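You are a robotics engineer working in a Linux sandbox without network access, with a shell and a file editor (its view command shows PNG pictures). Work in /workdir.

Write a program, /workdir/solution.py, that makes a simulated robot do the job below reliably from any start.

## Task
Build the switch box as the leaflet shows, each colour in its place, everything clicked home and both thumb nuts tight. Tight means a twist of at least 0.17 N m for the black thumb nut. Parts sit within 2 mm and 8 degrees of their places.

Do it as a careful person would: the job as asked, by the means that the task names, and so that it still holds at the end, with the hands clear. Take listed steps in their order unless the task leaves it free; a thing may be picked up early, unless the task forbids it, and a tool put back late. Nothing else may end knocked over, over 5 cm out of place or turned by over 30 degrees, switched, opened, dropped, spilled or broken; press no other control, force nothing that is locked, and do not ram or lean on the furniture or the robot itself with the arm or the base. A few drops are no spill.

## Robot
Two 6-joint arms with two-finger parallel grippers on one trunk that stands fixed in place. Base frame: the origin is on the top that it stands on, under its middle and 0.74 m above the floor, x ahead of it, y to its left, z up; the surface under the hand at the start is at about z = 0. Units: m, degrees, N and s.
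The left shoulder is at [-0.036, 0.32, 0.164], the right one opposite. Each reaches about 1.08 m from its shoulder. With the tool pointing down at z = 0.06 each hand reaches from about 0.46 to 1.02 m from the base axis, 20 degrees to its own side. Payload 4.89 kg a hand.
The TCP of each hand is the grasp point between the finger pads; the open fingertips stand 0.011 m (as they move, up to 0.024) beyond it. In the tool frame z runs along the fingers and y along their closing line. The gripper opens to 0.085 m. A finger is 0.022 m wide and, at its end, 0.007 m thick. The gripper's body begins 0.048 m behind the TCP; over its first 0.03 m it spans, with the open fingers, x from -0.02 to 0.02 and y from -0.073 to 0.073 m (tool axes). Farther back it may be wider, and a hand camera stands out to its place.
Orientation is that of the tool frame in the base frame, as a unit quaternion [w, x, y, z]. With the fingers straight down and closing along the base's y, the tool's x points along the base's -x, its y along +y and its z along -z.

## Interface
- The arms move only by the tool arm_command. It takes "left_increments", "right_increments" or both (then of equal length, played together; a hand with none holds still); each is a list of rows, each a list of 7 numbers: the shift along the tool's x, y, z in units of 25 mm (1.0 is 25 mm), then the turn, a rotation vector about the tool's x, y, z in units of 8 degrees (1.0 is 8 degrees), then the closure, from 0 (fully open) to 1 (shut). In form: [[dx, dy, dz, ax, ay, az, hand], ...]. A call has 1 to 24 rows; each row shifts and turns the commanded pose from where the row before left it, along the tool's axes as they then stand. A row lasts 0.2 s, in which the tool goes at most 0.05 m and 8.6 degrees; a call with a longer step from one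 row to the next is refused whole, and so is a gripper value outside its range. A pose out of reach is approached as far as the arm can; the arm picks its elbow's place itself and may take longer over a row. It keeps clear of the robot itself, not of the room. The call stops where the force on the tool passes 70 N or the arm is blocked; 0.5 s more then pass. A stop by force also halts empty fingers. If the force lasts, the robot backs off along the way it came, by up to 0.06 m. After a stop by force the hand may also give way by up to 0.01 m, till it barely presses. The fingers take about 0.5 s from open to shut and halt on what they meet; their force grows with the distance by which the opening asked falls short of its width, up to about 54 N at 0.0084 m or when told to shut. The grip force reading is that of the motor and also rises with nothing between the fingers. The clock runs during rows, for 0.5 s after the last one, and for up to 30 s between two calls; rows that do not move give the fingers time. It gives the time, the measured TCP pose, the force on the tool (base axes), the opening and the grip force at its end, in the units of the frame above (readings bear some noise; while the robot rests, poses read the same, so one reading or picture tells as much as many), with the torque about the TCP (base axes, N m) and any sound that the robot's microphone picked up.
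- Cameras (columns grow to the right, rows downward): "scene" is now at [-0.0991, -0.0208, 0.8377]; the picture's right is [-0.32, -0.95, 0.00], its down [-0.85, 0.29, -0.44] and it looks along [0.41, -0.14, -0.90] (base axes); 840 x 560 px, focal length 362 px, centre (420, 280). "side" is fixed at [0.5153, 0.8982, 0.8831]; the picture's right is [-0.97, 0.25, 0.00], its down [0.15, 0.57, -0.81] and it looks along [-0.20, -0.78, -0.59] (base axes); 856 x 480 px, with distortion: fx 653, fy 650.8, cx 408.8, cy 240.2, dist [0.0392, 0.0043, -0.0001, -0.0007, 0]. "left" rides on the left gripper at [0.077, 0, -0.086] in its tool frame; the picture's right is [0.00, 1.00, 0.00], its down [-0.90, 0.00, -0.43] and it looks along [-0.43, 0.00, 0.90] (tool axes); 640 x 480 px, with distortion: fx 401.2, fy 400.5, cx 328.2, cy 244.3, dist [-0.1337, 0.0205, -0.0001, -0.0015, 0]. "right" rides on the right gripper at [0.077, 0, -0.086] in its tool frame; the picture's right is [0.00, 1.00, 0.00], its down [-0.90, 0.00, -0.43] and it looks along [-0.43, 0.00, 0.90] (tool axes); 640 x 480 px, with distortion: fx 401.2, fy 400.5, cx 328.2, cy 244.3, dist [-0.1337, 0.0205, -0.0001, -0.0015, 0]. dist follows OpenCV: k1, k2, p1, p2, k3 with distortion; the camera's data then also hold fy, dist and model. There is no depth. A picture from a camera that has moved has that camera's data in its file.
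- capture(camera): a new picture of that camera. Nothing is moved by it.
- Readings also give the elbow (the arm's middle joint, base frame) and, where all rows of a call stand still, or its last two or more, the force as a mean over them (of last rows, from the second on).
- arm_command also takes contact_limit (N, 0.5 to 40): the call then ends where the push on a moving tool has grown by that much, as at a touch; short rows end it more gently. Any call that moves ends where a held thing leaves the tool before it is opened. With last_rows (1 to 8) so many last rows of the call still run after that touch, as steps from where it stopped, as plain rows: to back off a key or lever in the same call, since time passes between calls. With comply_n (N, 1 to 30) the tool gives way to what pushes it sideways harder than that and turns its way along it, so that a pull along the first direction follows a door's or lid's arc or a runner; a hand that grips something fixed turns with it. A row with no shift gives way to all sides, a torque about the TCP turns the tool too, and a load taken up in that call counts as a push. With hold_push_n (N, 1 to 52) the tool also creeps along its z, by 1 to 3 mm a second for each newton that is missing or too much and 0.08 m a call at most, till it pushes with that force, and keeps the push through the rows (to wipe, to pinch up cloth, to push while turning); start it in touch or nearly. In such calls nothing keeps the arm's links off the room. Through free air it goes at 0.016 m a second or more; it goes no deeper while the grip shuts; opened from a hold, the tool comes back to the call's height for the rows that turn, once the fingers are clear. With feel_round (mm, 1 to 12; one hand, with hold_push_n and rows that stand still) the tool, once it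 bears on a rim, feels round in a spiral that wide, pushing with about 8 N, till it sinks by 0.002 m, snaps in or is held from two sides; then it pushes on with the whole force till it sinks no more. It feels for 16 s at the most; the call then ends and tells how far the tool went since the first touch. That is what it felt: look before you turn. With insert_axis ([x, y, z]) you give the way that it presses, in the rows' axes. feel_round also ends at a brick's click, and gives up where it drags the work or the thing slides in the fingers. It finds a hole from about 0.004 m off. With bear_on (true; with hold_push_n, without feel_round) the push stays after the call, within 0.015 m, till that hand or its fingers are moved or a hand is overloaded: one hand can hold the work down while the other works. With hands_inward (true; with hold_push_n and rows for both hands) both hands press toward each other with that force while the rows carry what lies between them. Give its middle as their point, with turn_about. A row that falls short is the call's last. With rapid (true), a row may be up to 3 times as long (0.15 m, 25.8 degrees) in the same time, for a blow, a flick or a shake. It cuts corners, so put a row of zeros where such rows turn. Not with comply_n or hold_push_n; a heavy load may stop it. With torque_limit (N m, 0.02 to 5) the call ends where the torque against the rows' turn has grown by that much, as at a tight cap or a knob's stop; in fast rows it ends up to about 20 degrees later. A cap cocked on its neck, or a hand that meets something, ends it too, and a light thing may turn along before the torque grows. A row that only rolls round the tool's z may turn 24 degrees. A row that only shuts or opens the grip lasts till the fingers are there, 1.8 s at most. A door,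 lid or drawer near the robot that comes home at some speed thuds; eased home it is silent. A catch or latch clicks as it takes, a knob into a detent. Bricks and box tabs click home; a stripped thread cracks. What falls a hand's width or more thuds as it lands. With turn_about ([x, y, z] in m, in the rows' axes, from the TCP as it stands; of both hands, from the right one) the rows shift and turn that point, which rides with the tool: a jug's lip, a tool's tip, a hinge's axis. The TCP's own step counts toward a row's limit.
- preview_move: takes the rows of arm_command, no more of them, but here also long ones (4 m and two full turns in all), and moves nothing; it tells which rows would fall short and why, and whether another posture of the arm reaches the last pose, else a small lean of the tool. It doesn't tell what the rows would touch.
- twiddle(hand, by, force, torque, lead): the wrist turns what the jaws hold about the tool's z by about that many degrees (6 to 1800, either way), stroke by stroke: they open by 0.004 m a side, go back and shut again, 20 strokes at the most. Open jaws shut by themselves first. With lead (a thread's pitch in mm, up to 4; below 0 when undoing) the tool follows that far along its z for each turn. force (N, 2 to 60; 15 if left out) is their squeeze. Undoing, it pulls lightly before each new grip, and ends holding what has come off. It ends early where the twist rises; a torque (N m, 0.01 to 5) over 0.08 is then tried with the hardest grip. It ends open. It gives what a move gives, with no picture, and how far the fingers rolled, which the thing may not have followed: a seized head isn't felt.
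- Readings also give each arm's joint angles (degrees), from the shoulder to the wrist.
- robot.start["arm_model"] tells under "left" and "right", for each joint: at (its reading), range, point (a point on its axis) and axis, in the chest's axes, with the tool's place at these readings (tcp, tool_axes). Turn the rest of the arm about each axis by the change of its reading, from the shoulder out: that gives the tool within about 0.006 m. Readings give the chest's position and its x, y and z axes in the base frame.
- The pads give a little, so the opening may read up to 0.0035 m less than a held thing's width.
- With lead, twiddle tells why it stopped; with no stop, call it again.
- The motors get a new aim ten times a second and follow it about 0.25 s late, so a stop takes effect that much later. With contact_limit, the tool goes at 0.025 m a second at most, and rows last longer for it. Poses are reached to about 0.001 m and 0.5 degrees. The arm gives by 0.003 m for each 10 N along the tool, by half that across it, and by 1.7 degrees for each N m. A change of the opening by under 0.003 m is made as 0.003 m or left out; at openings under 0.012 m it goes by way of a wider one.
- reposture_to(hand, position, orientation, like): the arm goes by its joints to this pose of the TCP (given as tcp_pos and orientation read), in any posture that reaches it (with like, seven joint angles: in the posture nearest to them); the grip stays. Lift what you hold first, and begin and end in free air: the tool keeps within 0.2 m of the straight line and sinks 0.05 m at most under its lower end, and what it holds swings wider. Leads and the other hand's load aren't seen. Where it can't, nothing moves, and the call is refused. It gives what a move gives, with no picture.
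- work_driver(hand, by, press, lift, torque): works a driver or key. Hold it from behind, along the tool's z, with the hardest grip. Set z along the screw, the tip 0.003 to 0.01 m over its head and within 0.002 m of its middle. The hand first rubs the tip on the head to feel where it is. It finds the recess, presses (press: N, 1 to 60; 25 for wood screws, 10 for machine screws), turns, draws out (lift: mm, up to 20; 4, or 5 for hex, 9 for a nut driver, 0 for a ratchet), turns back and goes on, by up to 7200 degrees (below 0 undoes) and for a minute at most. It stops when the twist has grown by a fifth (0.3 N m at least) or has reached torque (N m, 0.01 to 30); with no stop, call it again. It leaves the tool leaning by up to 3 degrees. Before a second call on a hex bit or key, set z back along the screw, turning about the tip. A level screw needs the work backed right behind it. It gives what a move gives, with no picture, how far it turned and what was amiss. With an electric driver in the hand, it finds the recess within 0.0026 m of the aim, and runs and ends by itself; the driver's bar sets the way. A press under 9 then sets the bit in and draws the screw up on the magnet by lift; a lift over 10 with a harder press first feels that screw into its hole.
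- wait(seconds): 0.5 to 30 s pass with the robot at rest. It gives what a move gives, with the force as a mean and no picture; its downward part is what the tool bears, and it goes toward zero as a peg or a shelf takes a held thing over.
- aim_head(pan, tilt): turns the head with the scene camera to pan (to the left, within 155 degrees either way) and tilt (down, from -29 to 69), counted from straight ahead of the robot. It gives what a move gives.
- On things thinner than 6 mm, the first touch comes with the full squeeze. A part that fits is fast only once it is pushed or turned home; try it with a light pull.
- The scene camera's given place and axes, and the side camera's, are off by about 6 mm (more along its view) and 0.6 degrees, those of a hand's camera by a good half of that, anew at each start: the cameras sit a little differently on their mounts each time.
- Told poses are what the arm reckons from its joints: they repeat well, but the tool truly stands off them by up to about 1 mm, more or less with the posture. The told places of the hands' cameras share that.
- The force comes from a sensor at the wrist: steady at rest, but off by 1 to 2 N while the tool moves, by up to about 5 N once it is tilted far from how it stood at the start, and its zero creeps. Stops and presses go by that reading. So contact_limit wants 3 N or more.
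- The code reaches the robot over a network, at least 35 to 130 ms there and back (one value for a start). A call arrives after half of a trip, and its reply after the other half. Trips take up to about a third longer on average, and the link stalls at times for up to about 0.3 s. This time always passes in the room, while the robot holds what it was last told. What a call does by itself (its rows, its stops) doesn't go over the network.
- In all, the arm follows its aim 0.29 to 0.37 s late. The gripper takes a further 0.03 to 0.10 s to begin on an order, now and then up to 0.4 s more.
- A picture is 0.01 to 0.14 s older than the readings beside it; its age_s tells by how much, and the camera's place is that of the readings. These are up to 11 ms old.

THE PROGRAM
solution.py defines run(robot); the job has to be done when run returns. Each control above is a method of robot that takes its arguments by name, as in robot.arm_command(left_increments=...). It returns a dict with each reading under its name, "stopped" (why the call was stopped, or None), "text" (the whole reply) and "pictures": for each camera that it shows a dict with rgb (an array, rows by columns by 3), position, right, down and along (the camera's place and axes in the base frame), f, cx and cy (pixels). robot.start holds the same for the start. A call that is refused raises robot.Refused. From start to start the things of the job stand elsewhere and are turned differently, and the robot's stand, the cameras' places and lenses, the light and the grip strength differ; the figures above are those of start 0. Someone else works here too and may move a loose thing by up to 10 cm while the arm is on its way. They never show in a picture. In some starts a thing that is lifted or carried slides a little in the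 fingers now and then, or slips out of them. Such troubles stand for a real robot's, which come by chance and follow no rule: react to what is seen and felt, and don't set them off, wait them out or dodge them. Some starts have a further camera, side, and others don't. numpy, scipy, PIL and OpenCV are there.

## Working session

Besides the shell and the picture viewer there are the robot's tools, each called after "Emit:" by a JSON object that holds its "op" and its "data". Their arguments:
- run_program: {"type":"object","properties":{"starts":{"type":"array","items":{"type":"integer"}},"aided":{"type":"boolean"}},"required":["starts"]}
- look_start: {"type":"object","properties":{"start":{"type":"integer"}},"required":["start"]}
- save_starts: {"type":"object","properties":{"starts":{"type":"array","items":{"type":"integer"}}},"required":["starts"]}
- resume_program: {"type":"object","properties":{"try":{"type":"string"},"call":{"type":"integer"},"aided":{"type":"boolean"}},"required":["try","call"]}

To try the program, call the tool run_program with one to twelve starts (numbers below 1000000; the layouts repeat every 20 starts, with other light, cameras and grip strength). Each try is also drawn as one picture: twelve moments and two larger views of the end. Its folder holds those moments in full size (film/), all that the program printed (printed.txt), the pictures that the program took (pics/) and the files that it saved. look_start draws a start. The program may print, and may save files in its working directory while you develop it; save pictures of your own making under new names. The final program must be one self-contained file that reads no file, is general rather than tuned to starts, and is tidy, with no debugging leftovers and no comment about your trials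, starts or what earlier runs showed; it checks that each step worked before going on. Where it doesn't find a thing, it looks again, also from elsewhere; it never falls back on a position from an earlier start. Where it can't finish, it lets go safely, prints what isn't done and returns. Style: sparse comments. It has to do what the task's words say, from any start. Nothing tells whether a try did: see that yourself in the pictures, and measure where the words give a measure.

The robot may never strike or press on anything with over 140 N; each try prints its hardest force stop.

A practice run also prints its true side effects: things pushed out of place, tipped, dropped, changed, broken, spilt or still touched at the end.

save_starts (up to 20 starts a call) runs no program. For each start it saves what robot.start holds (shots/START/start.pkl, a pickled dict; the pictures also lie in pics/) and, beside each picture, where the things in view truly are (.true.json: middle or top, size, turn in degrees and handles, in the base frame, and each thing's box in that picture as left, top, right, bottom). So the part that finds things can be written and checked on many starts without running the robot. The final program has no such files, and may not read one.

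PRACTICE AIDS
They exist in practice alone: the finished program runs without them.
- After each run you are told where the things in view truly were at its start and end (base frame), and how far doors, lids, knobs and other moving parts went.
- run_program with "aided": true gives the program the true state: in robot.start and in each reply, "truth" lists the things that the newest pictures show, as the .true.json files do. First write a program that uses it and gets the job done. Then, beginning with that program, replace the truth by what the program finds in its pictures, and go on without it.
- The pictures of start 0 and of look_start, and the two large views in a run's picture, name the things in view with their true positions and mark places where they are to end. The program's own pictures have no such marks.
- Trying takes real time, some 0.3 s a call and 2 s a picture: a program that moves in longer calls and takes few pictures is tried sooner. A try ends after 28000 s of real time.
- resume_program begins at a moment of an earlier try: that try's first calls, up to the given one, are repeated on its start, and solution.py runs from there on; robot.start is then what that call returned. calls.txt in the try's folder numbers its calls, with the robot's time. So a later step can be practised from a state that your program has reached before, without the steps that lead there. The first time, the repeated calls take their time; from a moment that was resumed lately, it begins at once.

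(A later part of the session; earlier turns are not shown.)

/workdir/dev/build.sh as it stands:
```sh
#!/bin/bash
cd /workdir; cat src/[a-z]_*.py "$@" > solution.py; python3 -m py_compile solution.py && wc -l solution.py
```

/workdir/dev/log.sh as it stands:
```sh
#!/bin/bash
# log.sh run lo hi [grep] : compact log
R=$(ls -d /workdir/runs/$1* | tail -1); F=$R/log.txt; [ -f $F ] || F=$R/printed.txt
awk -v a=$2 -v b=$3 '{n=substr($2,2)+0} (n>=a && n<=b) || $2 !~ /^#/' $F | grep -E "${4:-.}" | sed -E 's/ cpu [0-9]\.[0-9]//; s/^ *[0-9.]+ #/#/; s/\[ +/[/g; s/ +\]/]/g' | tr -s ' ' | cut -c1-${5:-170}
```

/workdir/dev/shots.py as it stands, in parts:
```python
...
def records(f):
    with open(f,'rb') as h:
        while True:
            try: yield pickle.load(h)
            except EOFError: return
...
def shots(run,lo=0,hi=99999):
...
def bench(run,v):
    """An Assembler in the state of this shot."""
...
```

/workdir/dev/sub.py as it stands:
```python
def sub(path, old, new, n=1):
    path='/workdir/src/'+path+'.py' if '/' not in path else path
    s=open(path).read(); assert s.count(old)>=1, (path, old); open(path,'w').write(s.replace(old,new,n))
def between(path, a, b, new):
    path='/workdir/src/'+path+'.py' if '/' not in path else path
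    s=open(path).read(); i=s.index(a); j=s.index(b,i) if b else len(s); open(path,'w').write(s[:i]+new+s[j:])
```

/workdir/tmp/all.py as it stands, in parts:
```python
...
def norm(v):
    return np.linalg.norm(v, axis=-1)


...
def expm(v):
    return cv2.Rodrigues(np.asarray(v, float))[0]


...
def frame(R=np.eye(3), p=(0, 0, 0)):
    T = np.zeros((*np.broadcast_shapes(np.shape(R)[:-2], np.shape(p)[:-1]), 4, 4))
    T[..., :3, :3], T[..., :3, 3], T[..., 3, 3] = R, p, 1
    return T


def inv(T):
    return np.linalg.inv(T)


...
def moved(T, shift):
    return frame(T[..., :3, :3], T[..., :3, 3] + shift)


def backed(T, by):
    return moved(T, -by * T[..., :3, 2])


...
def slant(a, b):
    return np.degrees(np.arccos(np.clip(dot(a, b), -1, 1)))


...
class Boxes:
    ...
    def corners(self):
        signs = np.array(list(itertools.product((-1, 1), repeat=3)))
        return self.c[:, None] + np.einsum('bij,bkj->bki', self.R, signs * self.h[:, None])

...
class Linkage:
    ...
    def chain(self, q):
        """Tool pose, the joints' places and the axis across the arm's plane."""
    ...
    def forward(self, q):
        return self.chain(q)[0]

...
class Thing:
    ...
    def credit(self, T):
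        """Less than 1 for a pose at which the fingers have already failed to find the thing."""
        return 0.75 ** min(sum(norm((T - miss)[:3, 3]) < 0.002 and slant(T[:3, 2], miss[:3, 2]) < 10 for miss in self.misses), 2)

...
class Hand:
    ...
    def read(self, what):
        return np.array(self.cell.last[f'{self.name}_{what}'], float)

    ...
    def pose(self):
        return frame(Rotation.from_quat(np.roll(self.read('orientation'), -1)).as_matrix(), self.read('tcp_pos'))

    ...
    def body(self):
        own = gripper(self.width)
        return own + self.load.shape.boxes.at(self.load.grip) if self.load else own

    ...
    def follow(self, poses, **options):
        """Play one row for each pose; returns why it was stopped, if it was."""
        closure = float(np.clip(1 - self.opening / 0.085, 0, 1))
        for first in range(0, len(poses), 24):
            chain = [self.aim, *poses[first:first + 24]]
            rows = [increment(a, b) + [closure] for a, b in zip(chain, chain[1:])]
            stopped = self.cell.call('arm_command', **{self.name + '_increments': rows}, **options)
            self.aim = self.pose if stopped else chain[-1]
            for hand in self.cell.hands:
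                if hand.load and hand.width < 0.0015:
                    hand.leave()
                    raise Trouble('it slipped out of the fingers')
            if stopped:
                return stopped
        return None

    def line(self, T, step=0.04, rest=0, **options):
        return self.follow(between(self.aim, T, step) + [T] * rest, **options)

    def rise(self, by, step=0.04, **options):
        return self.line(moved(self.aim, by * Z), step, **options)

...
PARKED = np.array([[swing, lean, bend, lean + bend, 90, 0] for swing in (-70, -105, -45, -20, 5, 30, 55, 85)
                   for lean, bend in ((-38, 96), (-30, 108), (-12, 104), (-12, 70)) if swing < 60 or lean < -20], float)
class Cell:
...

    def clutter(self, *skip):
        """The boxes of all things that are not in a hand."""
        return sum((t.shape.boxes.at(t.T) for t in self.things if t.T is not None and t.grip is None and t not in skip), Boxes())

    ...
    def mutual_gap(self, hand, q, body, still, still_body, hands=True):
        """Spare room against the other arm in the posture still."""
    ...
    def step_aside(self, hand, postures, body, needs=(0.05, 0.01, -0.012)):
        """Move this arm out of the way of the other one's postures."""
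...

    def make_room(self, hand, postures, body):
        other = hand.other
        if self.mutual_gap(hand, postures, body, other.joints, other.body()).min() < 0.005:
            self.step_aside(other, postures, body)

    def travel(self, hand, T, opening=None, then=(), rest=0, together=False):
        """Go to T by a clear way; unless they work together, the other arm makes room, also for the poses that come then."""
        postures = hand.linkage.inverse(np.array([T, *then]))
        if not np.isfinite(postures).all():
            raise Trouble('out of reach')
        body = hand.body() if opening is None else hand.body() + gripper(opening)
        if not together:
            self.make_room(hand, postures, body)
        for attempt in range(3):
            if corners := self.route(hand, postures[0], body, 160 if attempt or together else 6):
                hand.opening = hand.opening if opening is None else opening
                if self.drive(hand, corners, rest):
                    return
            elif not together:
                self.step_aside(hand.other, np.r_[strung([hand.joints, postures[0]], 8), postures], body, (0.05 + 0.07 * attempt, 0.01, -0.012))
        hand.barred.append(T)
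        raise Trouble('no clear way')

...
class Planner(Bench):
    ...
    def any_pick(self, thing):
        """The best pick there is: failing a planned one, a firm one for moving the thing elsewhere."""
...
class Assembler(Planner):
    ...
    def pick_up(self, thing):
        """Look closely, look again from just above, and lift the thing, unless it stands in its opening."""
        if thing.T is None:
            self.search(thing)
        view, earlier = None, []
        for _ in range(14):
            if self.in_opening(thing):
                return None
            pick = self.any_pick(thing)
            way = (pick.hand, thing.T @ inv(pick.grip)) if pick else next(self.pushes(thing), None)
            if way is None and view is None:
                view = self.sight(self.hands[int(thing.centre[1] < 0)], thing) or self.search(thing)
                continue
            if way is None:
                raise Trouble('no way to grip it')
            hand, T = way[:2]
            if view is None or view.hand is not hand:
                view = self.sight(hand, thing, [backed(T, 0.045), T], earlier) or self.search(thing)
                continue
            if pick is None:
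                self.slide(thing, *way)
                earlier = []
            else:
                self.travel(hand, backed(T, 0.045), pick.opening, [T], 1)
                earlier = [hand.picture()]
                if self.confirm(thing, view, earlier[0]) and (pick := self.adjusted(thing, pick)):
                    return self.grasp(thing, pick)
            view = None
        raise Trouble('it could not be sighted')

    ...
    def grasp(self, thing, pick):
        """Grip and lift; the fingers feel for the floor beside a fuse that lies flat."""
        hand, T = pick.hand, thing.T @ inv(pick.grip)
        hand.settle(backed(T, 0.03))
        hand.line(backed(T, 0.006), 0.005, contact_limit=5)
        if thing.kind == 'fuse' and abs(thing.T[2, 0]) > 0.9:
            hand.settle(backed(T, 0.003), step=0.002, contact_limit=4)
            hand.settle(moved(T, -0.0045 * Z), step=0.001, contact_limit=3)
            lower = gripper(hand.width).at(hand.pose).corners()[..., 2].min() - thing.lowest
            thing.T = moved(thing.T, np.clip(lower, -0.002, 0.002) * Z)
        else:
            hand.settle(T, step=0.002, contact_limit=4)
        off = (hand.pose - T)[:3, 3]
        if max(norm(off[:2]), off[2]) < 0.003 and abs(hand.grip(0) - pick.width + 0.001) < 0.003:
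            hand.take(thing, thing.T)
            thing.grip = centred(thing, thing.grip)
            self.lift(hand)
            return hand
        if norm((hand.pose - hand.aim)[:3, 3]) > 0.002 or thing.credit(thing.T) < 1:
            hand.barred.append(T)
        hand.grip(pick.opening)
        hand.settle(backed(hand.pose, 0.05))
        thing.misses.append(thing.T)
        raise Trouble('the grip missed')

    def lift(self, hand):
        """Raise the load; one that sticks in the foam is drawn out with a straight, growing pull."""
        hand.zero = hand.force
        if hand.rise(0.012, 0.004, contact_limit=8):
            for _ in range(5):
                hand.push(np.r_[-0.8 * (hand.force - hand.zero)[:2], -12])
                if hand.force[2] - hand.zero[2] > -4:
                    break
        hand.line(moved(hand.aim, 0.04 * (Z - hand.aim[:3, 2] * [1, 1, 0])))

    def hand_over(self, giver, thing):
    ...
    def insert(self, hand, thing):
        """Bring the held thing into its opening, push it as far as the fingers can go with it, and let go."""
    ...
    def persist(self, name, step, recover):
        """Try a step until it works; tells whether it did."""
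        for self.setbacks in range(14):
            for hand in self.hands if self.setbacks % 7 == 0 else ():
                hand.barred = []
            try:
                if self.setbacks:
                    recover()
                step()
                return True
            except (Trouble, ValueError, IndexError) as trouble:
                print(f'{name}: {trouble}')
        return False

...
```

```bash
cd /workdir; export OMP_NUM_THREADS=1 OPENBLAS_NUM_THREADS=1; cat > tmp/t_lag.py <<'E'
exec(open('/workdir/dev/shots.py').read())
out=[]
for d in sorted(glob.glob('runs/042_*')):
    last={}
    for c,name,k,stopped,T,q,F,w in records(d+'/moves.pkl'):
        rows=k.get(name+'_increments')
        if rows is not None and name in last and not stopped and last[name][1]<3:
            A=last[name][0]
            for r in rows: A=A@frame(expm(np.radians(r[3:6])*8),np.array(r[:3])*.025)
            out.append((norm((A-T)[:3,3])*1e3-.5*norm(F),norm(F),d[-8:],c,len(rows)))
        last[name]=(T,norm(F))
out.sort(reverse=True); print(len(out)); print([(round(a),round(f),d,c,n) for a,f,d,c,n in out[:45]]); print(np.percentile([o[0] for o in out],[50,90,99]))
E
python3 tmp/t_lag.py
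```

```text
6929
[(79, 1, 'start119', 680, 23), (61, 2, 'start119', 703, 14), (51, 2, 'start117', 872, 2), (30, 1, 'start119', 668, 10), (28, 0, 'start119', 674, 4), (27, 1, 'start119', 671, 3), (11, 1, 'start119', 683, 4), (11, 1, 'start119', 692, 7), (7, 2, 'start117', 871, 3), (5, 1, 'start119', 695, 3), (5, 1, 'start119', 698, 3), (4, 1, 'start101', 452, 1), (3, 1, 'start108', 205, 24), (3, 2, 'start110', 618, 24), (3, 2, 'start108', 577, 20), (3, 2, 'start104', 233, 14), (3, 0, 'start117', 392, 1), (3, 1, 'start107', 421, 1), (3, 0, 'start117', 252, 13), (3, 1, 'start110', 382, 1), (3, 1, 'start104', 327, 1), (3, 1, 'start101', 446, 1), (3, 0, 'start111', 211, 24), (3, 1, 'start104', 330, 1), (3, 1, 'start117', 389, 1), (3, 1, 'start101', 504, 1), (3, 1, 'start101', 411, 11), (3, 1, 'start101', 449, 1), (3, 1, 'start103', 240, 19), (3, 1, 'start111', 234, 21), (3, 1, 'start120', 390, 1), (3, 1, 'start101', 355, 10), (3, 1, 'start103', 737, 12), (2, 1, 'start107', 424, 1), (2, 1, 'start117', 976, 12), (2, 0, 'start117', 445, 1), (2, 1, 'start111', 202, 16), (2, 1, 'start104', 295, 13), (2, 0, 'start117', 230, 19), (2, 1, 'start111', 95, 17), (2, 0, 'start101', 162, 11), (2, 0, 'start117', 78, 4), (2, 1, 'start110', 5, 19), (2, 2, 'start111', 480, 1), (2, 2, 'start101', 691, 17)]
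[0.03 0.73 2.05]
```

```bash
cd /workdir; export OMP_NUM_THREADS=1 OPENBLAS_NUM_THREADS=1; cat > tmp/e4.py <<'E'
import sys; sys.path.insert(0,'/workdir/dev')
from sub import *
sub('f_hand','''            self.aim = self.pose if stopped else chain[-1]
''','''            if norm((self.pose - chain[-1])[:3, 3]) > 0.006 + 0.0005 * norm(self.force):
                stopped = stopped or 'it fell short'
            self.aim = self.pose if stopped else chain[-1]
''')
sub('f_hand','''    def make_room(self, hand, postures, body):
        other = hand.other
        if self.mutual_gap(hand, postures, body, other.joints, other.body()).min() < 0.005:
            self.step_aside(other, postures, body)
''','''    def make_room(self, hand, postures, body):
        """Get the other arm clear of these postures; tells whether it is."""
        other = hand.other
        return self.mutual_gap(hand, postures, body, other.joints, other.body()).min() > 0.005 or self.step_aside(other, postures, body)
''')
sub('f_hand','''        if not together:
            self.make_room(hand, postures, body)
''','''        if not together and not self.make_room(hand, postures, body):
            self.step_aside(hand, PARKED[:24], hand.other.body())
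            self.make_room(hand, postures, body)
''')
sub('i_job','''        if max(norm(off[:2]), off[2]) < 0.003 and abs(''','''        arrived = max(norm(off[:2]), off[2]) < 0.003
        if arrived and abs(''')
sub('i_job',"if norm((hand.pose - hand.aim)[:3, 3]) > 0.002 or thing.credit(thing.T) < 1:","if not arrived or thing.credit(thing.T) < 1:")
sub('i_job','''        hand.zero = hand.force
        if hand.rise(0.012, 0.004, contact_limit=8):''','''        hand.zero, leaning = hand.force, slant(hand.pose[:3, 2], -Z) > 37
        if hand.line(backed(hand.aim, 0.012) if leaning else moved(hand.aim, 0.012 * Z), 0.004, contact_limit=8):''')
sub('i_job',"        hand.line(moved(hand.aim, 0.04 * (Z - hand.aim[:3, 2] * [1, 1, 0])))\n","        hand.line(backed(hand.aim, 0.045))\n")
sub('i_job','''            if way is None:
                raise''','''            if way is None:
                self.unbar()
                raise''')
sub('i_job','''            for hand in self.hands if self.setbacks % 7 == 0 else ():
                hand.barred = []
''','''            if self.setbacks % 7 == 0:
                self.unbar()
''')
sub('f_hand','''    def clutter(self, *skip):''','''    def unbar(self):
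        for hand in self.hands:
            hand.barred = []

    def clutter(self, *skip):''')
E
python3 tmp/e4.py; cat > tmp/t_aside.py <<'E'
exec(open('/workdir/dev/shots.py').read())
import time
run='042_start119'
v=shots(run,667,667)[-1]; b=bench(run,v); L,R=b.hands; t=b.by['green rocker']
def drive(hand,corners,rest=0):
    q=corners[-1]; T=hand.linkage.forward(q); print('drive',hand.name,len(corners),q)
    b.last.update({hand.name+'_tcp_pos':T[:3,3],hand.name+'_orientation':np.roll(Rotation.from_matrix(T[:3,:3]).as_quat(),1),hand.name+'_joint angles':np.insert(q,2,0)}); hand.aim=T; return True
b.drive=drive
p=b.any_pick(t); T=t.T@inv(p.grip); t0=time.time()
b.travel(R,backed(T,.045),p.opening,[T]); print(time.time()-t0)
E
python3 tmp/t_aside.py; dev/log.sh 042_start106 395 440 . 150 | head -30;  dev/log.sh 042_start120 205 240 . 150 | head -30; dev/log.sh 042_start117 250 275 . 150 | head -20
```

```text
drive right 1 [  30.  -12.  104.   92.   90. -150.]
drive left 1 [ 30.  -12.   70.   58.   90.  -58.4]
drive right 2 [ 67.82  42.82  71.86 114.64  89.99 -82.89]
9.544736385345459
#400 tighten right -> 0.325
#400 twists -0.01 0.08 0.15 0.12 0.09 0.17 0.25 0.13 0.26 0.24 0.18 0.32 0.35 0.25 0.39 -0.17 -0.03 -0.01
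#400 screw_down right second nut -> True
#401 ===== meter [328. -179. 24.]
#401 any_pick meter -> pick right w28.9 o39.9 tilt0 p[0. 0. 21.4]
#403 spot mmeter 0.48
#403 any_pick meter -> pick right w28.9 o39.9 tilt2 p[0. 0. 21.4]
#405 spot mmeter 0.47
#405 confirm True merit 0.54 0.45 change [0.4 0.3 2.2] at [328.7 -178.7 20.8] low 9.7 up [0.02 0.02 1.]
#411 lift 48.9 61.2:-0(-0,-0) 101.1:-0(0,1)
#411 pick_up meter -> right
#412 gauge right 1 merit 0.62 change [0.17 -0.13 -1.97 1.51 0.24 -0.09] w 28.8
#414 register 0.89 [0.65 0.31 0.23 -0.02 -0.29 -0.11]
#414 gauge right 1 merit 0.55 change [0.27 -0.07 -0.43 -0.02 0.02 0.] w 28.8
#418 register 0.89 [-0.21 0.25 -0.15 0.03 0.02 0.]
#418 register 0.87 [0.23 0.36 -0.52 -0.01 0.07 0.06]
#418 gauge right 2 merit 0.61 change [0.36 -0.02 -0.53 0. 0.19 0.01] w 28.8
#418 suits right meter -> False
#418 SETBACK meter it sits badly in the hand
#419 recover meter -> None
#419 ===== meter [329. -179. 21.]
#420 gauge right 1 merit 0.58 change [-0.17 -0.01 0.24 -0.06 -0.1 -0.02] w 28.8
#420 suits right meter -> False
#420 meeting right meter -> None
#420 hand_over right meter -> False
#425 put_down right -> None
#425 any_pick meter -> pick right w28.9 o39.9 tilt0 p[0. 0. 21.4]
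#428 spot mmeter 0.46
#428 any_pick meter -> pick right w28.9 o39.9 tilt4 p[0. 0. 21.4]
#430 confirm True merit 0.46 0.63 change [0.1 -0.6 -0.8] at [315.2 -34.5 11.] low 0.0 up [-0. 0.05 1.]
#206 confirm True merit 0.73 0.72 change [-0. -0.1 0.3] at [255.7 -612.3 2.4] low 0.3 up [1. -0. 0.04]
#213 lift 24.3 35.3:-4(0,0) 76.4:-4(0,-0)
#213 pick_up brown fuse -> right
#214 gauge right 1 merit 0.72 change [-0.2 -0. -0.51 0.05 0.19 -0.05] w 18.2
#214 suits right brown fuse -> False
#218 gauge right 2 merit 0.56 change [0.16 -0.03 -0.18 0.1 2.06 -0.02] w 18.2
#223 hand_over right brown fuse -> True
#224 gauge left 1 merit 0.42 change [0.08 -0.23 -1.14 0.7 -0.63 -0.41] w 5.1
#227 register 0.74 [-0.01 -0.22 0.69 0.52 0.23 0.24]
#227 gauge left 1 merit 0.34 change [0.06 -0.03 -0.08 0.07 0.33 -0.04] w 5.1
#227 suits left brown fuse -> False
#227 SETBACK brown fuse it sits badly in the hand
#227 recover brown fuse -> None
#227 ===== brown fuse [256. -612. 2.]
#228 gauge left 1 merit 0.34 change [0.03 -0.01 -0.01 0.04 0.35 -0.03] w 5.1
#228 suits left brown fuse -> False
#228 meeting left brown fuse -> None
#228 hand_over left brown fuse -> False
#233 put_down left -> None
#233 any_pick brown fuse -> pick left w4.9 o15.9 tilt0 p[0. 0. 31.3]
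#235 spot bfuse 0.73
#235 any_pick brown fuse -> pick left w18.2 o29.2 tilt0 p[-8. -0. 22.9]
#237 confirm True merit 0.73 0.47 change [-0.1 -0.1 0.3] at [302.3 24.2 2.4] low 0.3 up [1. -0. 0.05]
#250 hand_over left relay -> True
#251 gauge right 1 merit 0.60 change [-0.75 -0.1 0.85 0.78 2.03 0.34] w 15.5
#256 register 0.92 [2.34 1.55 0.51 0.14 -0.07 -0.43]
#256 gauge right 1 merit 0.83 change [-1.82 0.11 2.82 -0.24 -1.24 -0.2] w 15.1
#263 register 0.87 [-0.03 -0.07 0.18 0.09 0.01 -0.03]
#263 register 0.70 [2.51 -0.09 -1.81 0.07 0. -0.3]
#263 gauge right 2 merit 0.58 change [1.04 0.1 0.54 -0.5 -0.43 0.29] w 15.1
#263 suits right relay -> False
#263 SETBACK relay it sits badly in the hand
#264 recover relay -> None
#264 ===== relay [312. -386. 8.]
#265 gauge right 1 merit 0.75 change [-0.49 -0.03 0.62 0.33 0.92 -0.21] w 15.1
#265 suits right relay -> False
#265 meeting right relay -> None
#265 hand_over right relay -> False
#270 put_down right -> None
#270 any_pick relay -> pick right w15.0 o26.0 tilt0 p[-0. 0. 33.5]
#273 spot rrelay 0.27
#273 any_pick relay -> pick right w15.0 o26.0 tilt5 p[-0. 0. 33.5]
#275 confirm True merit 0.39 0.58 change [1. -0.2 -0.7] at [296.1 -9.3 16.1] low 0.0 up [-0.01 -0.01 1.]
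```

```bash
cd /workdir; dev/build.sh dev/trace.py; rm -rf tmp/src043; cp -r src tmp/src043; python3 -c "import ast;ast.parse(open('solution.py').read())"
```

```text
2314 solution.py
```

Emit:
{"op": "run_program", "data": {"starts": [125,129,112,113,134,115,116,118,137,139,121,130]}}

```text
start 125: the program ran to its end; ended at 1629 s after 863 calls; force stops 0; side effects: none; picture: runs/043_start125/film.png
truly, at the start (base frame, m): steel chassis middle [0.402, 0.132, 0.036], turned -110.0 degrees; grey cover middle [0.254, 0.417, 0.028], turned -64.0 degrees; brown blade fuse middle [0.141, -0.152, 0.002], turned -168.0 degrees; red blade fuse middle [0.187, 0.14, 0.002], turned -72.0 degrees; blue blade fuse middle [0.443, -0.206, 0.002], turned 148.0 degrees; yellow blade fuse middle [0.107, -0.049, 0.002], turned -1.0 degrees; plug-in relay middle [0.097, 0.075, 0.008], turned 1.0 degrees; black thumb nut middle [0.308, -0.287, 0.008], turned 87.0 degrees; black thumb nut middle [0.287, -0.053, 0.021], turned 177.0 degrees; panel voltmeter middle [0.399, -0.038, 0.019], turned 5.0 degrees; red rocker switch middle [0.254, 0.112, 0.007], turned 114.0 degrees; green rocker switch middle [0.369, -0.295, 0.007], turned 80.0 degrees; yellow rocker switch middle [0.204, -0.329, 0.007], turned -94.0 degrees; blue rocker switch middle [0.164, -0.069, 0.007], turned 140.0 degrees; red pilot lamp middle [0.151, 0.088, 0.006], turned -131.0 degrees; green pilot lamp middle [0.505, -0.222, 0.006], turned 180.0 degrees
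truly, at the end (base frame, m): steel chassis middle [0.398, 0.127, 0.036], turned -110.0 degrees; grey cover middle [0.397, 0.127, 0.033], turned -110.0 degrees; brown blade fuse middle [0.376, 0.069, 0.018], turned -110.0 degrees; red blade fuse middle [0.393, 0.114, 0.017], turned -110.0 degrees; blue blade fuse middle [0.401, 0.136, 0.017], turned -110.0 degrees; yellow blade fuse middle [0.384, 0.091, 0.017], turned -110.0 degrees; plug-in relay middle [0.415, 0.176, 0.023], turned -110.0 degrees; black thumb nut middle [0.365, 0.036, 0.069], turned -151.0 degrees; black thumb nut middle [0.43, 0.218, 0.069], turned -19.0 degrees; panel voltmeter middle [0.415, 0.176, 0.055], turned -110.0 degrees; red rocker switch middle [0.39, 0.134, 0.055], turned -109.0 degrees; green rocker switch middle [0.382, 0.111, 0.055], turned -109.0 degrees; yellow rocker switch middle [0.374, 0.088, 0.055], turned -110.0 degrees; blue rocker switch middle [0.366, 0.066, 0.055], turned -110.0 degrees; red pilot lamp middle [0.415, 0.125, 0.058], turned 78.0 degrees; green pilot lamp middle [0.407, 0.102, 0.058], turned -107.0 degrees
blue rocker: the grip missed
The switch box is built.

start 129: the program ran to its end; ended at 1706 s after 951 calls; force stops 0; side effects: none; picture: runs/043_start129/film.png
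truly, at the start (base frame, m): steel chassis middle [0.262, 0.068, 0.036], turned 34.0 degrees; grey cover middle [0.279, 0.43, 0.028], turned -91.0 degrees; brown blade fuse middle [0.369, -0.053, 0.016], turned -178.0 degrees; red blade fuse middle [0.211, -0.059, 0.002], turned 24.0 degrees; blue blade fuse middle [0.484, -0.069, 0.002], turned 2.0 degrees; yellow blade fuse middle [0.446, -0.195, 0.002], turned 24.0 degrees; plug-in relay middle [0.138, -0.064, 0.008], turned -152.0 degrees; black thumb nut middle [0.213, -0.098, 0.008], turned 12.0 degrees; black thumb nut middle [0.387, -0.277, 0.008], turned -100.0 degrees; panel voltmeter middle [0.428, -0.095, 0.011], turned 143.0 degrees; red rocker switch middle [0.195, -0.179, 0.007], turned 101.0 degrees; green rocker switch middle [0.325, -0.285, 0.007], turned -141.0 degrees; yellow rocker switch middle [0.411, 0.084, 0.007], turned 86.0 degrees; blue rocker switch middle [0.381, 0.199, 0.007], turned -81.0 degrees; red pilot lamp middle [0.515, -0.123, 0.006], turned 125.0 degrees; green pilot lamp middle [0.257, 0.273, 0.006], turned 33.0 degrees
truly, at the end (base frame, m): steel chassis middle [0.263, 0.068, 0.036], turned 34.0 degrees; grey cover middle [0.263, 0.069, 0.033], turned 34.0 degrees; brown blade fuse middle [0.314, 0.102, 0.017], turned 34.0 degrees; red blade fuse middle [0.274, 0.075, 0.017], turned 34.0 degrees; blue blade fuse middle [0.254, 0.062, 0.017], turned 34.0 degrees; yellow blade fuse middle [0.294, 0.089, 0.017], turned 34.0 degrees; plug-in relay middle [0.22, 0.038, 0.023], turned 34.0 degrees; black thumb nut middle [0.182, 0.013, 0.069], turned 47.0 degrees; black thumb nut middle [0.343, 0.122, 0.069], turned -36.0 degrees; panel voltmeter middle [0.22, 0.039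, 0.055], turned 35.0 degrees; red rocker switch middle [0.264, 0.059, 0.055], turned 35.0 degrees; green rocker switch middle [0.284, 0.072, 0.055], turned 35.0 degrees; yellow rocker switch middle [0.304, 0.086, 0.055], turned 33.0 degrees; blue rocker switch middle [0.324, 0.099, 0.055], turned 34.0 degrees; red pilot lamp middle [0.25, 0.08, 0.058], turned -153.0 degrees; green pilot lamp middle [0.27, 0.094, 0.058], turned 35.0 degrees
brown fuse: it slipped out of the fingers
green rocker: it sits badly in the hand
The switch box is built.

start 112: the program ran to its end; ended at 1632 s after 913 calls; force stops 0; side effects: none; picture: runs/043_start112/film.png
truly, at the start (base frame, m): steel chassis middle [0.187, 0.163, 0.036], turned -166.0 degrees; grey cover middle [0.382, 0.392, 0.028], turned -94.0 degrees; brown blade fuse middle [0.114, -0.04, 0.002], turned -20.0 degrees; red blade fuse middle [0.439, -0.124, 0.002], turned 117.0 degrees; blue blade fuse middle [0.445, 0.188, 0.002], turned -55.0 degrees; yellow blade fuse middle [0.435, -0.075, 0.002], turned 29.0 degrees; plug-in relay middle [0.418, 0.005, 0.008], turned 27.0 degrees; black thumb nut middle [0.259, -0.304, 0.008], turned -92.0 degrees; black thumb nut middle [0.202, -0.097, 0.008], turned 102.0 degrees; panel voltmeter middle [0.36, -0.137, 0.024], turned -105.0 degrees; red rocker switch middle [0.151, -0.132, 0.007], turned -94.0 degrees; green rocker switch middle [0.477, -0.195, 0.007], turned -46.0 degrees; yellow rocker switch middle [0.517, -0.258, 0.007], turned -80.0 degrees; blue rocker switch middle [0.35, 0.099, 0.007], turned 85.0 degrees; red pilot lamp middle [0.181, -0.233, 0.006], turned 110.0 degrees; green pilot lamp middle [0.478, -0.244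, 0.006], turned -108.0 degrees
truly, at the end (base frame, m): steel chassis middle [0.183, 0.163, 0.036], turned -167.0 degrees; grey cover middle [0.183, 0.163, 0.033], turned -167.0 degrees; brown blade fuse middle [0.122, 0.149, 0.017], turned 13.0 degrees; red blade fuse middle [0.169, 0.16, 0.017], turned -167.0 degrees; blue blade fuse middle [0.192, 0.165, 0.017], turned -167.0 degrees; yellow blade fuse middle [0.145, 0.155, 0.017], turned -167.0 degrees; plug-in relay middle [0.233, 0.174, 0.024], turned -167.0 degrees; black thumb nut middle [0.088, 0.141, 0.069], turned 26.0 degrees; black thumb nut middle [0.277, 0.184, 0.069], turned -30.0 degrees; panel voltmeter middle [0.233, 0.174, 0.055], turned -167.0 degrees; red rocker switch middle [0.185, 0.172, 0.055], turned -167.0 degrees; green rocker switch middle [0.161, 0.167, 0.055], turned -167.0 degrees; yellow rocker switch middle [0.138, 0.161, 0.055], turned -166.0 degrees; blue rocker switch middle [0.115, 0.156, 0.055], turned -167.0 degrees; red pilot lamp middle [0.191, 0.147, 0.058], turned -156.0 degrees; green pilot lamp middle [0.167, 0.142, 0.058], turned 168.0 degrees
The switch box is built.

start 113: the program ran to its end; ended at 1770 s after 936 calls; force stops 0; side effects: none; picture: runs/043_start113/film.png
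truly, at the start (base frame, m): steel chassis middle [0.195, 0.173, 0.036], turned -45.0 degrees; grey cover middle [0.358, 0.161, 0.028], turned -93.0 degrees; brown blade fuse middle [0.422, -0.012, 0.002], turned 16.0 degrees; red blade fuse middle [0.055, -0.067, 0.002], turned 95.0 degrees; blue blade fuse middle [0.375, -0.037, 0.002], turned -134.0 degrees; yellow blade fuse middle [0.105, 0.033, 0.002], turned -167.0 degrees; plug-in relay middle [0.161, -0.06, 0.008], turned 163.0 degrees; black thumb nut middle [0.276, -0.267, 0.008], turned -168.0 degrees; black thumb nut middle [0.394, -0.257, 0.008], turned -46.0 degrees; panel voltmeter middle [0.276, 0.005, 0.011], turned -135.0 degrees; red rocker switch middle [0.446, -0.126, 0.007], turned -33.0 degrees; green rocker switch middle [0.352, 0.021, 0.007], turned -97.0 degrees; yellow rocker switch middle [0.375, -0.193, 0.007], turned -67.0 degrees; blue rocker switch middle [0.055, -0.156, 0.007], turned 155.0 degrees; red pilot lamp middle [0.093, -0.023, 0.006], turned -42.0 degrees; green pilot lamp middle [0.509, -0.015, 0.006], turned -163.0 degrees
truly, at the end (base frame, m): steel chassis middle [0.192, 0.166, 0.036], turned -43.0 degrees; grey cover middle [0.192, 0.165, 0.033], turned -42.0 degrees; brown blade fuse middle [0.238, 0.124, 0.017], turned -43.0 degrees; red blade fuse middle [0.203, 0.156, 0.017], turned -43.0 degrees; blue blade fuse middle [0.185, 0.172, 0.017], turned -43.0 degrees; yellow blade fuse middle [0.22, 0.14, 0.017], turned -43.0 degrees; plug-in relay middle [0.154, 0.201, 0.023], turned -43.0 degrees; black thumb nut middle [0.121, 0.231, 0.069], turned 16.0 degrees; black thumb nut middle [0.264, 0.1, 0.069], turned -15.0 degrees; panel voltmeter middle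 [0.153, 0.2, 0.055], turned -42.0 degrees; red rocker switch middle [0.183, 0.161, 0.055], turned -42.0 degrees; green rocker switch middle [0.201, 0.145, 0.055], turned -42.0 degrees; yellow rocker switch middle [0.218, 0.129, 0.055], turned -44.0 degrees; blue rocker switch middle [0.236, 0.113, 0.055], turned -43.0 degrees; red pilot lamp middle [0.2, 0.181, 0.058], turned -136.0 degrees; yellow pilot lamp middle [0.236, 0.148, 0.058], turned 42.0 degrees
first nut: it is not home
The switch box is built.

start 134: the program ran to its end; ended at 1680 s after 904 calls; force stops 0; side effects: none; picture: runs/043_start134/film.png
truly, at the start (base frame, m): steel chassis middle [0.305, 0.14, 0.036], turned -90.0 degrees; grey cover middle [0.419, 0.279, 0.028], turned -70.0 degrees; brown blade fuse middle [0.446, 0.12, 0.002], turned -12.0 degrees; red blade fuse middle [0.202, 0.201, 0.002], turned -5.0 degrees; yellow blade fuse middle [0.402, -0.089, 0.002], turned 131.0 degrees; plug-in relay middle [0.333, -0.016, 0.008], turned -94.0 degrees; black thumb nut middle [0.199, -0.16, 0.008], turned -56.0 degrees; black thumb nut middle [0.219, 0.015, 0.008], turned 175.0 degrees; panel voltmeter middle [0.446, -0.03, 0.011], turned -78.0 degrees; red rocker switch middle [0.142, -0.075, 0.007], turned -5.0 degrees; green rocker switch middle [0.215, -0.109, 0.007], turned 102.0 degrees; yellow rocker switch middle [0.4, 0.067, 0.007], turned -135.0 degrees; blue rocker switch middle [0.397, 0.023, 0.007], turned 7.0 degrees; red pilot lamp middle [0.371, 0.122, 0.006], turned -172.0 degrees; green pilot lamp middle [0.293, -0.016, 0.006], turned 27.0 degrees; yellow pilot lamp middle [0.453, -0.136, 0.006], turned 117.0 degrees
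truly, at the end (base frame, m): steel chassis middle [0.302, 0.137, 0.036], turned -90.0 degrees; grey cover middle [0.301, 0.137, 0.033], turned -90.0 degrees; brown blade fuse middle [0.302, 0.075, 0.017], turned -90.0 degrees; red blade fuse middle [0.302, 0.123, 0.017], turned -90.0 degrees; yellow blade fuse middle [0.302, 0.099, 0.017], turned -90.0 degrees; plug-in relay middle [0.302, 0.189, 0.023], turned -90.0 degrees; black thumb nut middle [0.302, 0.04, 0.069], turned -99.0 degrees; black thumb nut middle [0.302, 0.234, 0.069], turned -50.0 degrees; panel voltmeter middle [0.301, 0.189, 0.055], turned -90.0 degrees; red rocker switch middle [0.292, 0.141, 0.055], turned -90.0 degrees; green rocker switch middle [0.292, 0.117, 0.055], turned -91.0 degrees; yellow rocker switch middle [0.292, 0.093, 0.055], turned -90.0 degrees; blue rocker switch middle [0.292, 0.069, 0.055], turned -90.0 degrees; red pilot lamp middle [0.318, 0.141, 0.058], turned -87.0 degrees; green pilot lamp middle [0.318, 0.117, 0.058], turned -123.0 degrees; yellow pilot lamp middle [0.318, 0.093, 0.058], turned -93.0 degrees
yellow fuse: it is not home
The switch box is built.

start 115: the program ran to its end; ended at 1651 s after 920 calls; force stops 0; side effects: none; picture: runs/043_start115/film.png
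truly, at the start (base frame, m): steel chassis middle [0.305, 0.09, 0.036], turned -90.0 degrees; grey cover middle [0.274, 0.31, 0.028], turned -150.0 degrees; brown blade fuse middle [0.37, 0.039, 0.002], turned -104.0 degrees; red blade fuse middle [0.384, -0.002, 0.002], turned 173.0 degrees; blue blade fuse middle [0.233, -0.176, 0.002], turned 178.0 degrees; yellow blade fuse middle [0.387, -0.336, 0.002], turned -126.0 degrees; plug-in relay middle [0.194, -0.315, 0.008], turned -94.0 degrees; black thumb nut middle [0.31, -0.185, 0.021], turned -29.0 degrees; black thumb nut middle [0.425, -0.283, 0.008], turned -6.0 degrees; panel voltmeter middle [0.196, -0.171, 0.011], turned 82.0 degrees; red rocker switch middle [0.56, -0.148, 0.007], turned 24.0 degrees; green rocker switch middle [0.227, -0.387, 0.007], turned -98.0 degrees; yellow rocker switch middle [0.139, 0.065, 0.007], turned 13.0 degrees; blue rocker switch middle [0.478, -0.271, 0.007], turned -127.0 degrees; red pilot lamp middle [0.446, -0.07, 0.006], turned 27.0 degrees; green pilot lamp middle [0.22, 0.054, 0.006], turned 95.0 degrees
truly, at the end (base frame, m): steel chassis middle [0.304, 0.087, 0.036], turned -92.0 degrees; grey cover middle [0.303, 0.087, 0.033], turned -92.0 degrees; brown blade fuse middle [0.301, 0.025, 0.017], turned 88.0 degrees; red blade fuse middle [0.303, 0.073, 0.017], turned -92.0 degrees; blue blade fuse middle [0.304, 0.097, 0.017], turned -92.0 degrees; yellow blade fuse middle [0.302, 0.049, 0.017], turned -92.0 degrees; plug-in relay middle [0.305, 0.139, 0.023], turned -92.0 degrees; black thumb nut middle [0.307, 0.184, 0.069], turned -25.0 degrees; black thumb nut middle [0.301, -0.01, 0.069], turned -146.0 degrees; panel voltmeter middle [0.305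, 0.139, 0.055], turned -91.0 degrees; red rocker switch middle [0.294, 0.091, 0.055], turned -92.0 degrees; green rocker switch middle [0.294, 0.067, 0.055], turned -91.0 degrees; yellow rocker switch middle [0.293, 0.043, 0.055], turned -92.0 degrees; blue rocker switch middle [0.292, 0.019, 0.055], turned -92.0 degrees; red pilot lamp middle [0.32, 0.09, 0.058], turned 77.0 degrees; green pilot lamp middle [0.32, 0.066, 0.058], turned -171.0 degrees
The switch box is built.

start 116: the program ran to its end; ended at 1607 s after 850 calls; force stops 0; side effects: none; picture: runs/043_start116/film.png
truly, at the start (base frame, m): steel chassis middle [0.305, 0.14, 0.036], turned -90.0 degrees; grey cover middle [0.273, 0.393, 0.028], turned 60.0 degrees; brown blade fuse middle [0.189, -0.263, 0.002], turned 119.0 degrees; red blade fuse middle [0.168, 0.151, 0.002], turned -165.0 degrees; blue blade fuse middle [0.524, -0.138, 0.002], turned -79.0 degrees; yellow blade fuse middle [0.187, 0.063, 0.002], turned 126.0 degrees; plug-in relay middle [0.456, -0.259, 0.008], turned -172.0 degrees; black thumb nut middle [0.277, -0.292, 0.008], turned 15.0 degrees; black thumb nut middle [0.356, -0.255, 0.008], turned 167.0 degrees; panel voltmeter middle [0.413, 0.011, 0.011], turned 166.0 degrees; red rocker switch middle [0.415, 0.203, 0.007], turned 54.0 degrees; green rocker switch middle [0.096, 0.005, 0.007], turned 89.0 degrees; yellow rocker switch middle [0.386, 0.067, 0.007], turned 30.0 degrees; blue rocker switch middle [0.244, 0.185, 0.007], turned -94.0 degrees; red pilot lamp middle [0.44, -0.096, 0.006], turned 113.0 degrees; green pilot lamp middle [0.181, -0.183, 0.006], turned -110.0 degrees
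truly, at the end (base frame, m): steel chassis middle [0.302, 0.135, 0.036], turned -89.0 degrees; grey cover middle [0.301, 0.134, 0.033], turned -89.0 degrees; brown blade fuse middle [0.302, 0.073, 0.017], turned -89.0 degrees; red blade fuse middle [0.302, 0.121, 0.017], turned -89.0 degrees; yellow blade fuse middle [0.302, 0.097, 0.017], turned -89.0 degrees; plug-in relay middle [0.301, 0.187, 0.023], turned -89.0 degrees; black thumb nut middle [0.301, 0.232, 0.069], turned 150.0 degrees; black thumb nut middle [0.303, 0.038, 0.069], turned -91.0 degrees; panel voltmeter middle [0.301, 0.186, 0.055], turned -89.0 degrees; red rocker switch middle [0.292, 0.138, 0.055], turned -89.0 degrees; green rocker switch middle [0.292, 0.114, 0.055], turned -89.0 degrees; yellow rocker switch middle [0.293, 0.09, 0.055], turned -89.0 degrees; blue rocker switch middle [0.293, 0.066, 0.055], turned -90.0 degrees; red pilot lamp middle [0.318, 0.139, 0.058], turned -94.0 degrees; green pilot lamp middle [0.318, 0.115, 0.058], turned 170.0 degrees; yellow pilot lamp middle [0.319, 0.091, 0.058], turned 177.0 degrees
The switch box is built.

start 118: the program ran to its end; ended at 1700 s after 903 calls; force stops 0; side effects: none; picture: runs/043_start118/film.png
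truly, at the start (base frame, m): steel chassis middle [0.276, 0.29, 0.036], turned -40.0 degrees; grey cover middle [0.281, 0.493, 0.028], turned 23.0 degrees; brown blade fuse middle [0.255, 0.081, 0.002], turned 45.0 degrees; red blade fuse middle [0.177, -0.142, 0.002], turned 23.0 degrees; blue blade fuse middle [0.332, 0.047, 0.002], turned 130.0 degrees; yellow blade fuse middle [0.451, -0.076, 0.002], turned 155.0 degrees; plug-in relay middle [0.236, 0.153, 0.008], turned 108.0 degrees; black thumb nut middle [0.187, 0.009, 0.008], turned 163.0 degrees; black thumb nut middle [0.366, -0.012, 0.008], turned 172.0 degrees; panel voltmeter middle [0.321, -0.079, 0.024], turned 98.0 degrees; red rocker switch middle [0.155, -0.268, 0.007], turned 58.0 degrees; green rocker switch middle [0.239, -0.044, 0.01], turned -175.0 degrees; yellow rocker switch middle [0.442, -0.19, 0.007], turned -27.0 degrees; blue rocker switch middle [0.395, 0.032, 0.007], turned -113.0 degrees; red pilot lamp middle [0.298, -0.248, 0.006], turned 9.0 degrees; green pilot lamp middle [0.397, 0.143, 0.006], turned 57.0 degrees
truly, at the end (base frame, m): steel chassis middle [0.272, 0.289, 0.036], turned -40.0 degrees; grey cover middle [0.271, 0.289, 0.033], turned -39.0 degrees; brown blade fuse middle [0.32, 0.249, 0.017], turned -40.0 degrees; red blade fuse middle [0.283, 0.28, 0.017], turned -40.0 degrees; blue blade fuse middle [0.264, 0.295, 0.017], turned -40.0 degrees; yellow blade fuse middle [0.301, 0.264, 0.017], turned 140.0 degrees; plug-in relay middle [0.232, 0.322, 0.023], turned -40.0 degrees; black thumb nut middle [0.197, 0.35, 0.069], turned 67.0 degrees; black thumb nut middle [0.347, 0.227, 0.069], turned 114.0 degrees; panel voltmeter middle [0.231, 0.322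, 0.055], turned -39.0 degrees; red rocker switch middle [0.262, 0.284, 0.055], turned -39.0 degrees; green rocker switch middle [0.281, 0.269, 0.055], turned -40.0 degrees; yellow rocker switch middle [0.299, 0.254, 0.055], turned -39.0 degrees; blue rocker switch middle [0.318, 0.239, 0.055], turned -40.0 degrees; red pilot lamp middle [0.279, 0.304, 0.058], turned 153.0 degrees; green pilot lamp middle [0.297, 0.289, 0.058], turned 135.0 degrees
yellow fuse: it slipped out of the fingers
cover: it slipped out of the fingers
The switch box is built.

start 137: the program ran to its end; ended at 1661 s after 896 calls; force stops 0; side effects: none; picture: runs/043_start137/film.png
truly, at the start (base frame, m): steel chassis middle [0.239, 0.137, 0.036], turned -8.0 degrees; grey cover middle [0.314, 0.302, 0.028], turned -134.0 degrees; brown blade fuse middle [0.434, -0.249, 0.002], turned -106.0 degrees; red blade fuse middle [0.3, 0.044, 0.002], turned 85.0 degrees; blue blade fuse middle [0.31, -0.063, 0.002], turned 127.0 degrees; yellow blade fuse middle [0.239, -0.065, 0.002], turned 12.0 degrees; plug-in relay middle [0.312, -0.385, 0.008], turned -40.0 degrees; black thumb nut middle [0.187, -0.391, 0.008], turned -128.0 degrees; black thumb nut middle [0.266, -0.199, 0.021], turned -129.0 degrees; panel voltmeter middle [0.388, -0.282, 0.011], turned -76.0 degrees; red rocker switch middle [0.062, -0.207, 0.007], turned 108.0 degrees; green rocker switch middle [0.311, -0.129, 0.022], turned 0.0 degrees; yellow rocker switch middle [0.154, -0.043, 0.007], turned 57.0 degrees; blue rocker switch middle [0.139, -0.116, 0.007], turned -74.0 degrees; red pilot lamp middle [0.12, -0.327, 0.006], turned -15.0 degrees; green pilot lamp middle [0.236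, 0.053, 0.006], turned -118.0 degrees
truly, at the end (base frame, m): steel chassis middle [0.237, 0.135, 0.036], turned -8.0 degrees; grey cover middle [0.237, 0.134, 0.033], turned -8.0 degrees; brown blade fuse middle [0.298, 0.126, 0.017], turned -8.0 degrees; red blade fuse middle [0.251, 0.133, 0.017], turned -8.0 degrees; blue blade fuse middle [0.227, 0.137, 0.017], turned -8.0 degrees; yellow blade fuse middle [0.275, 0.13, 0.017], turned -8.0 degrees; plug-in relay middle [0.185, 0.142, 0.023], turned -8.0 degrees; black thumb nut middle [0.141, 0.148, 0.069], turned -55.0 degrees; black thumb nut middle [0.333, 0.122, 0.069], turned -166.0 degrees; panel voltmeter middle [0.186, 0.141, 0.055], turned -8.0 degrees; red rocker switch middle [0.232, 0.126, 0.055], turned -8.0 degrees; green rocker switch middle [0.256, 0.123, 0.055], turned 173.0 degrees; yellow rocker switch middle [0.28, 0.119, 0.055], turned -8.0 degrees; blue rocker switch middle [0.303, 0.116, 0.055], turned -8.0 degrees; red pilot lamp middle [0.236, 0.152, 0.058], turned -3.0 degrees; green pilot lamp middle [0.259, 0.148, 0.058], turned 177.0 degrees
The switch box is built.

start 139: the program ran to its end; ended at 1603 s after 909 calls; force stops 0; side effects: none; picture: runs/043_start139/film.png
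truly, at the start (base frame, m): steel chassis middle [0.305, 0.04, 0.036], turned -90.0 degrees; grey cover middle [0.319, 0.251, 0.028], turned 158.0 degrees; brown blade fuse middle [0.376, 0.132, 0.002], turned -40.0 degrees; red blade fuse middle [0.207, -0.274, 0.002], turned 90.0 degrees; blue blade fuse middle [0.444, -0.276, 0.002], turned -80.0 degrees; yellow blade fuse middle [0.467, -0.23, 0.002], turned -72.0 degrees; plug-in relay middle [0.363, -0.396, 0.008], turned -44.0 degrees; black thumb nut middle [0.422, -0.341, 0.008], turned 4.0 degrees; black thumb nut middle [0.409, -0.101, 0.008], turned 8.0 degrees; panel voltmeter middle [0.188, -0.346, 0.011], turned -95.0 degrees; red rocker switch middle [0.413, 0.033, 0.007], turned 173.0 degrees; green rocker switch middle [0.462, 0.1, 0.007], turned 134.0 degrees; yellow rocker switch middle [0.374, -0.028, 0.007], turned 115.0 degrees; blue rocker switch middle [0.163, -0.205, 0.007], turned 98.0 degrees; red pilot lamp middle [0.267, -0.36, 0.006], turned -69.0 degrees; green pilot lamp middle [0.428, -0.169, 0.006], turned 168.0 degrees
truly, at the end (base frame, m): steel chassis middle [0.301, 0.035, 0.036], turned -91.0 degrees; grey cover middle [0.3, 0.036, 0.033], turned -91.0 degrees; brown blade fuse middle [0.3, -0.027, 0.017], turned -91.0 degrees; red blade fuse middle [0.301, 0.021, 0.017], turned -91.0 degrees; blue blade fuse middle [0.301, 0.045, 0.017], turned -91.0 degrees; yellow blade fuse middle [0.3, -0.003, 0.017], turned -91.0 degrees; plug-in relay middle [0.302, 0.087, 0.023], turned -91.0 degrees; black thumb nut middle [0.3, -0.062, 0.069], turned 45.0 degrees; black thumb nut middle [0.302, 0.132, 0.069], turned -54.0 degrees; panel voltmeter middle [0.301, 0.088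, 0.055], turned -91.0 degrees; red rocker switch middle [0.291, 0.04, 0.055], turned -91.0 degrees; green rocker switch middle [0.291, 0.016, 0.055], turned -91.0 degrees; yellow rocker switch middle [0.291, -0.008, 0.055], turned -91.0 degrees; blue rocker switch middle [0.29, -0.032, 0.055], turned -92.0 degrees; red pilot lamp middle [0.317, 0.039, 0.058], turned 5.0 degrees; green pilot lamp middle [0.317, 0.015, 0.058], turned -87.0 degrees
brown fuse: it sits badly in the hand
The switch box is built.

start 121: the program ran to its end; ended at 1640 s after 874 calls; force stops 0; side effects: none; picture: runs/043_start121/film.png
truly, at the start (base frame, m): steel chassis middle [0.221, 0.018, 0.036], turned -13.0 degrees; grey cover middle [0.254, 0.214, 0.028], turned 9.0 degrees; brown blade fuse middle [0.503, -0.182, 0.002], turned -173.0 degrees; red blade fuse middle [0.36, -0.175, 0.002], turned -61.0 degrees; blue blade fuse middle [0.128, -0.271, 0.002], turned 152.0 degrees; yellow blade fuse middle [0.167, -0.318, 0.002], turned 86.0 degrees; plug-in relay middle [0.425, -0.059, 0.008], turned 178.0 degrees; black thumb nut middle [0.16, -0.227, 0.008], turned -19.0 degrees; black thumb nut middle [0.182, -0.163, 0.008], turned 134.0 degrees; panel voltmeter middle [0.299, -0.257, 0.024], turned -50.0 degrees; red rocker switch middle [0.407, -0.112, 0.007], turned 159.0 degrees; green rocker switch middle [0.347, -0.333, 0.007], turned 142.0 degrees; yellow rocker switch middle [0.268, -0.359, 0.007], turned 83.0 degrees; blue rocker switch middle [0.357, -0.081, 0.007], turned -10.0 degrees; red pilot lamp middle [0.231, -0.064, 0.006], turned 32.0 degrees; green pilot lamp middle [0.071, -0.228, 0.006], turned -23.0 degrees
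truly, at the end (base frame, m): steel chassis middle [0.222, 0.019, 0.036], turned -15.0 degrees; grey cover middle [0.222, 0.018, 0.033], turned -15.0 degrees; brown blade fuse middle [0.282, 0.003, 0.017], turned -15.0 degrees; red blade fuse middle [0.235, 0.015, 0.017], turned -15.0 degrees; yellow blade fuse middle [0.259, 0.009, 0.017], turned -15.0 degrees; plug-in relay middle [0.172, 0.032, 0.023], turned -15.0 degrees; black thumb nut middle [0.128, 0.043, 0.069], turned 120.0 degrees; black thumb nut middle [0.316, -0.006, 0.069], turned 65.0 degrees; panel voltmeter middle [0.172, 0.031, 0.055], turned -14.0 degrees; red rocker switch middle [0.216, 0.01, 0.055], turned -14.0 degrees; green rocker switch middle [0.239, 0.004, 0.055], turned -15.0 degrees; yellow rocker switch middle [0.262, -0.002, 0.055], turned -14.0 degrees; blue rocker switch middle [0.285, -0.008, 0.055], turned -14.0 degrees; red pilot lamp middle [0.222, 0.035, 0.058], turned 108.0 degrees; green pilot lamp middle [0.246, 0.029, 0.058], turned 170.0 degrees; yellow pilot lamp middle [0.269, 0.023, 0.058], turned 169.0 degrees
The switch box is built.

start 130: the program ran to its end; ended at 2401 s after 1319 calls; force stops 1, the hardest at 70 N; side effects: none; picture: runs/043_start130/film.png
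truly, at the start (base frame, m): steel chassis middle [0.399, 0.019, 0.036], turned -96.0 degrees; grey cover middle [0.199, 0.184, 0.028], turned 154.0 degrees; brown blade fuse middle [0.257, -0.078, 0.002], turned 108.0 degrees; red blade fuse middle [0.328, 0.019, 0.002], turned 24.0 degrees; blue blade fuse middle [0.093, -0.151, 0.002], turned -88.0 degrees; yellow blade fuse middle [0.306, -0.375, 0.002], turned -136.0 degrees; black thumb nut middle [0.402, -0.201, 0.008], turned 82.0 degrees; panel voltmeter middle [0.417, -0.312, 0.011], turned 165.0 degrees; red rocker switch middle [0.433, -0.373, 0.007], turned 22.0 degrees; green rocker switch middle [0.473, -0.124, 0.007], turned 163.0 degrees; yellow rocker switch middle [0.141, -0.194, 0.007], turned 164.0 degrees; blue rocker switch middle [0.317, -0.092, 0.007], turned 124.0 degrees; red pilot lamp middle [0.516, -0.237, 0.006], turned -7.0 degrees; green pilot lamp middle [0.251, 0.064, 0.006], turned -161.0 degrees; yellow pilot lamp middle [0.192, 0.048, 0.006], turned 174.0 degrees; blue pilot lamp middle [0.401, -0.145, 0.006], turned 92.0 degrees
truly, at the end (base frame, m): steel chassis middle [0.393, 0.018, 0.036], turned -95.0 degrees; grey cover middle [0.392, 0.018, 0.033], turned -95.0 degrees; brown blade fuse middle [0.388, -0.044, 0.017], turned -95.0 degrees; red blade fuse middle [0.391, 0.004, 0.017], turned -95.0 degrees; blue blade fuse middle [0.393, 0.028, 0.017], turned -95.0 degrees; black thumb nut middle [0.4, 0.114, 0.069], turned 88.0 degrees; black thumb nut middle [0.385, -0.079, 0.069], turned -163.0 degrees; panel voltmeter middle [0.396, 0.07, 0.055], turned -94.0 degrees; red rocker switch middle [0.383, 0.023, 0.055], turned -95.0 degrees; green rocker switch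 middle [0.382, -0.001, 0.055], turned -95.0 degrees; yellow rocker switch middle [0.38, -0.025, 0.055], turned -95.0 degrees; blue rocker switch middle [0.378, -0.049, 0.055], turned -95.0 degrees; red pilot lamp middle [0.409, 0.021, 0.058], turned -95.0 degrees; green pilot lamp middle [0.407, -0.003, 0.058], turned 76.0 degrees; yellow pilot lamp middle [0.406, -0.027, 0.058], turned 7.0 degrees; blue pilot lamp middle [0.404, -0.051, 0.058], turned 96.0 degrees
relay: it sits badly in the hand
relay: it sits badly in the hand
second nut: it sits badly in the hand
blue rocker: it slipped out of the fingers
The switch box is built.
```

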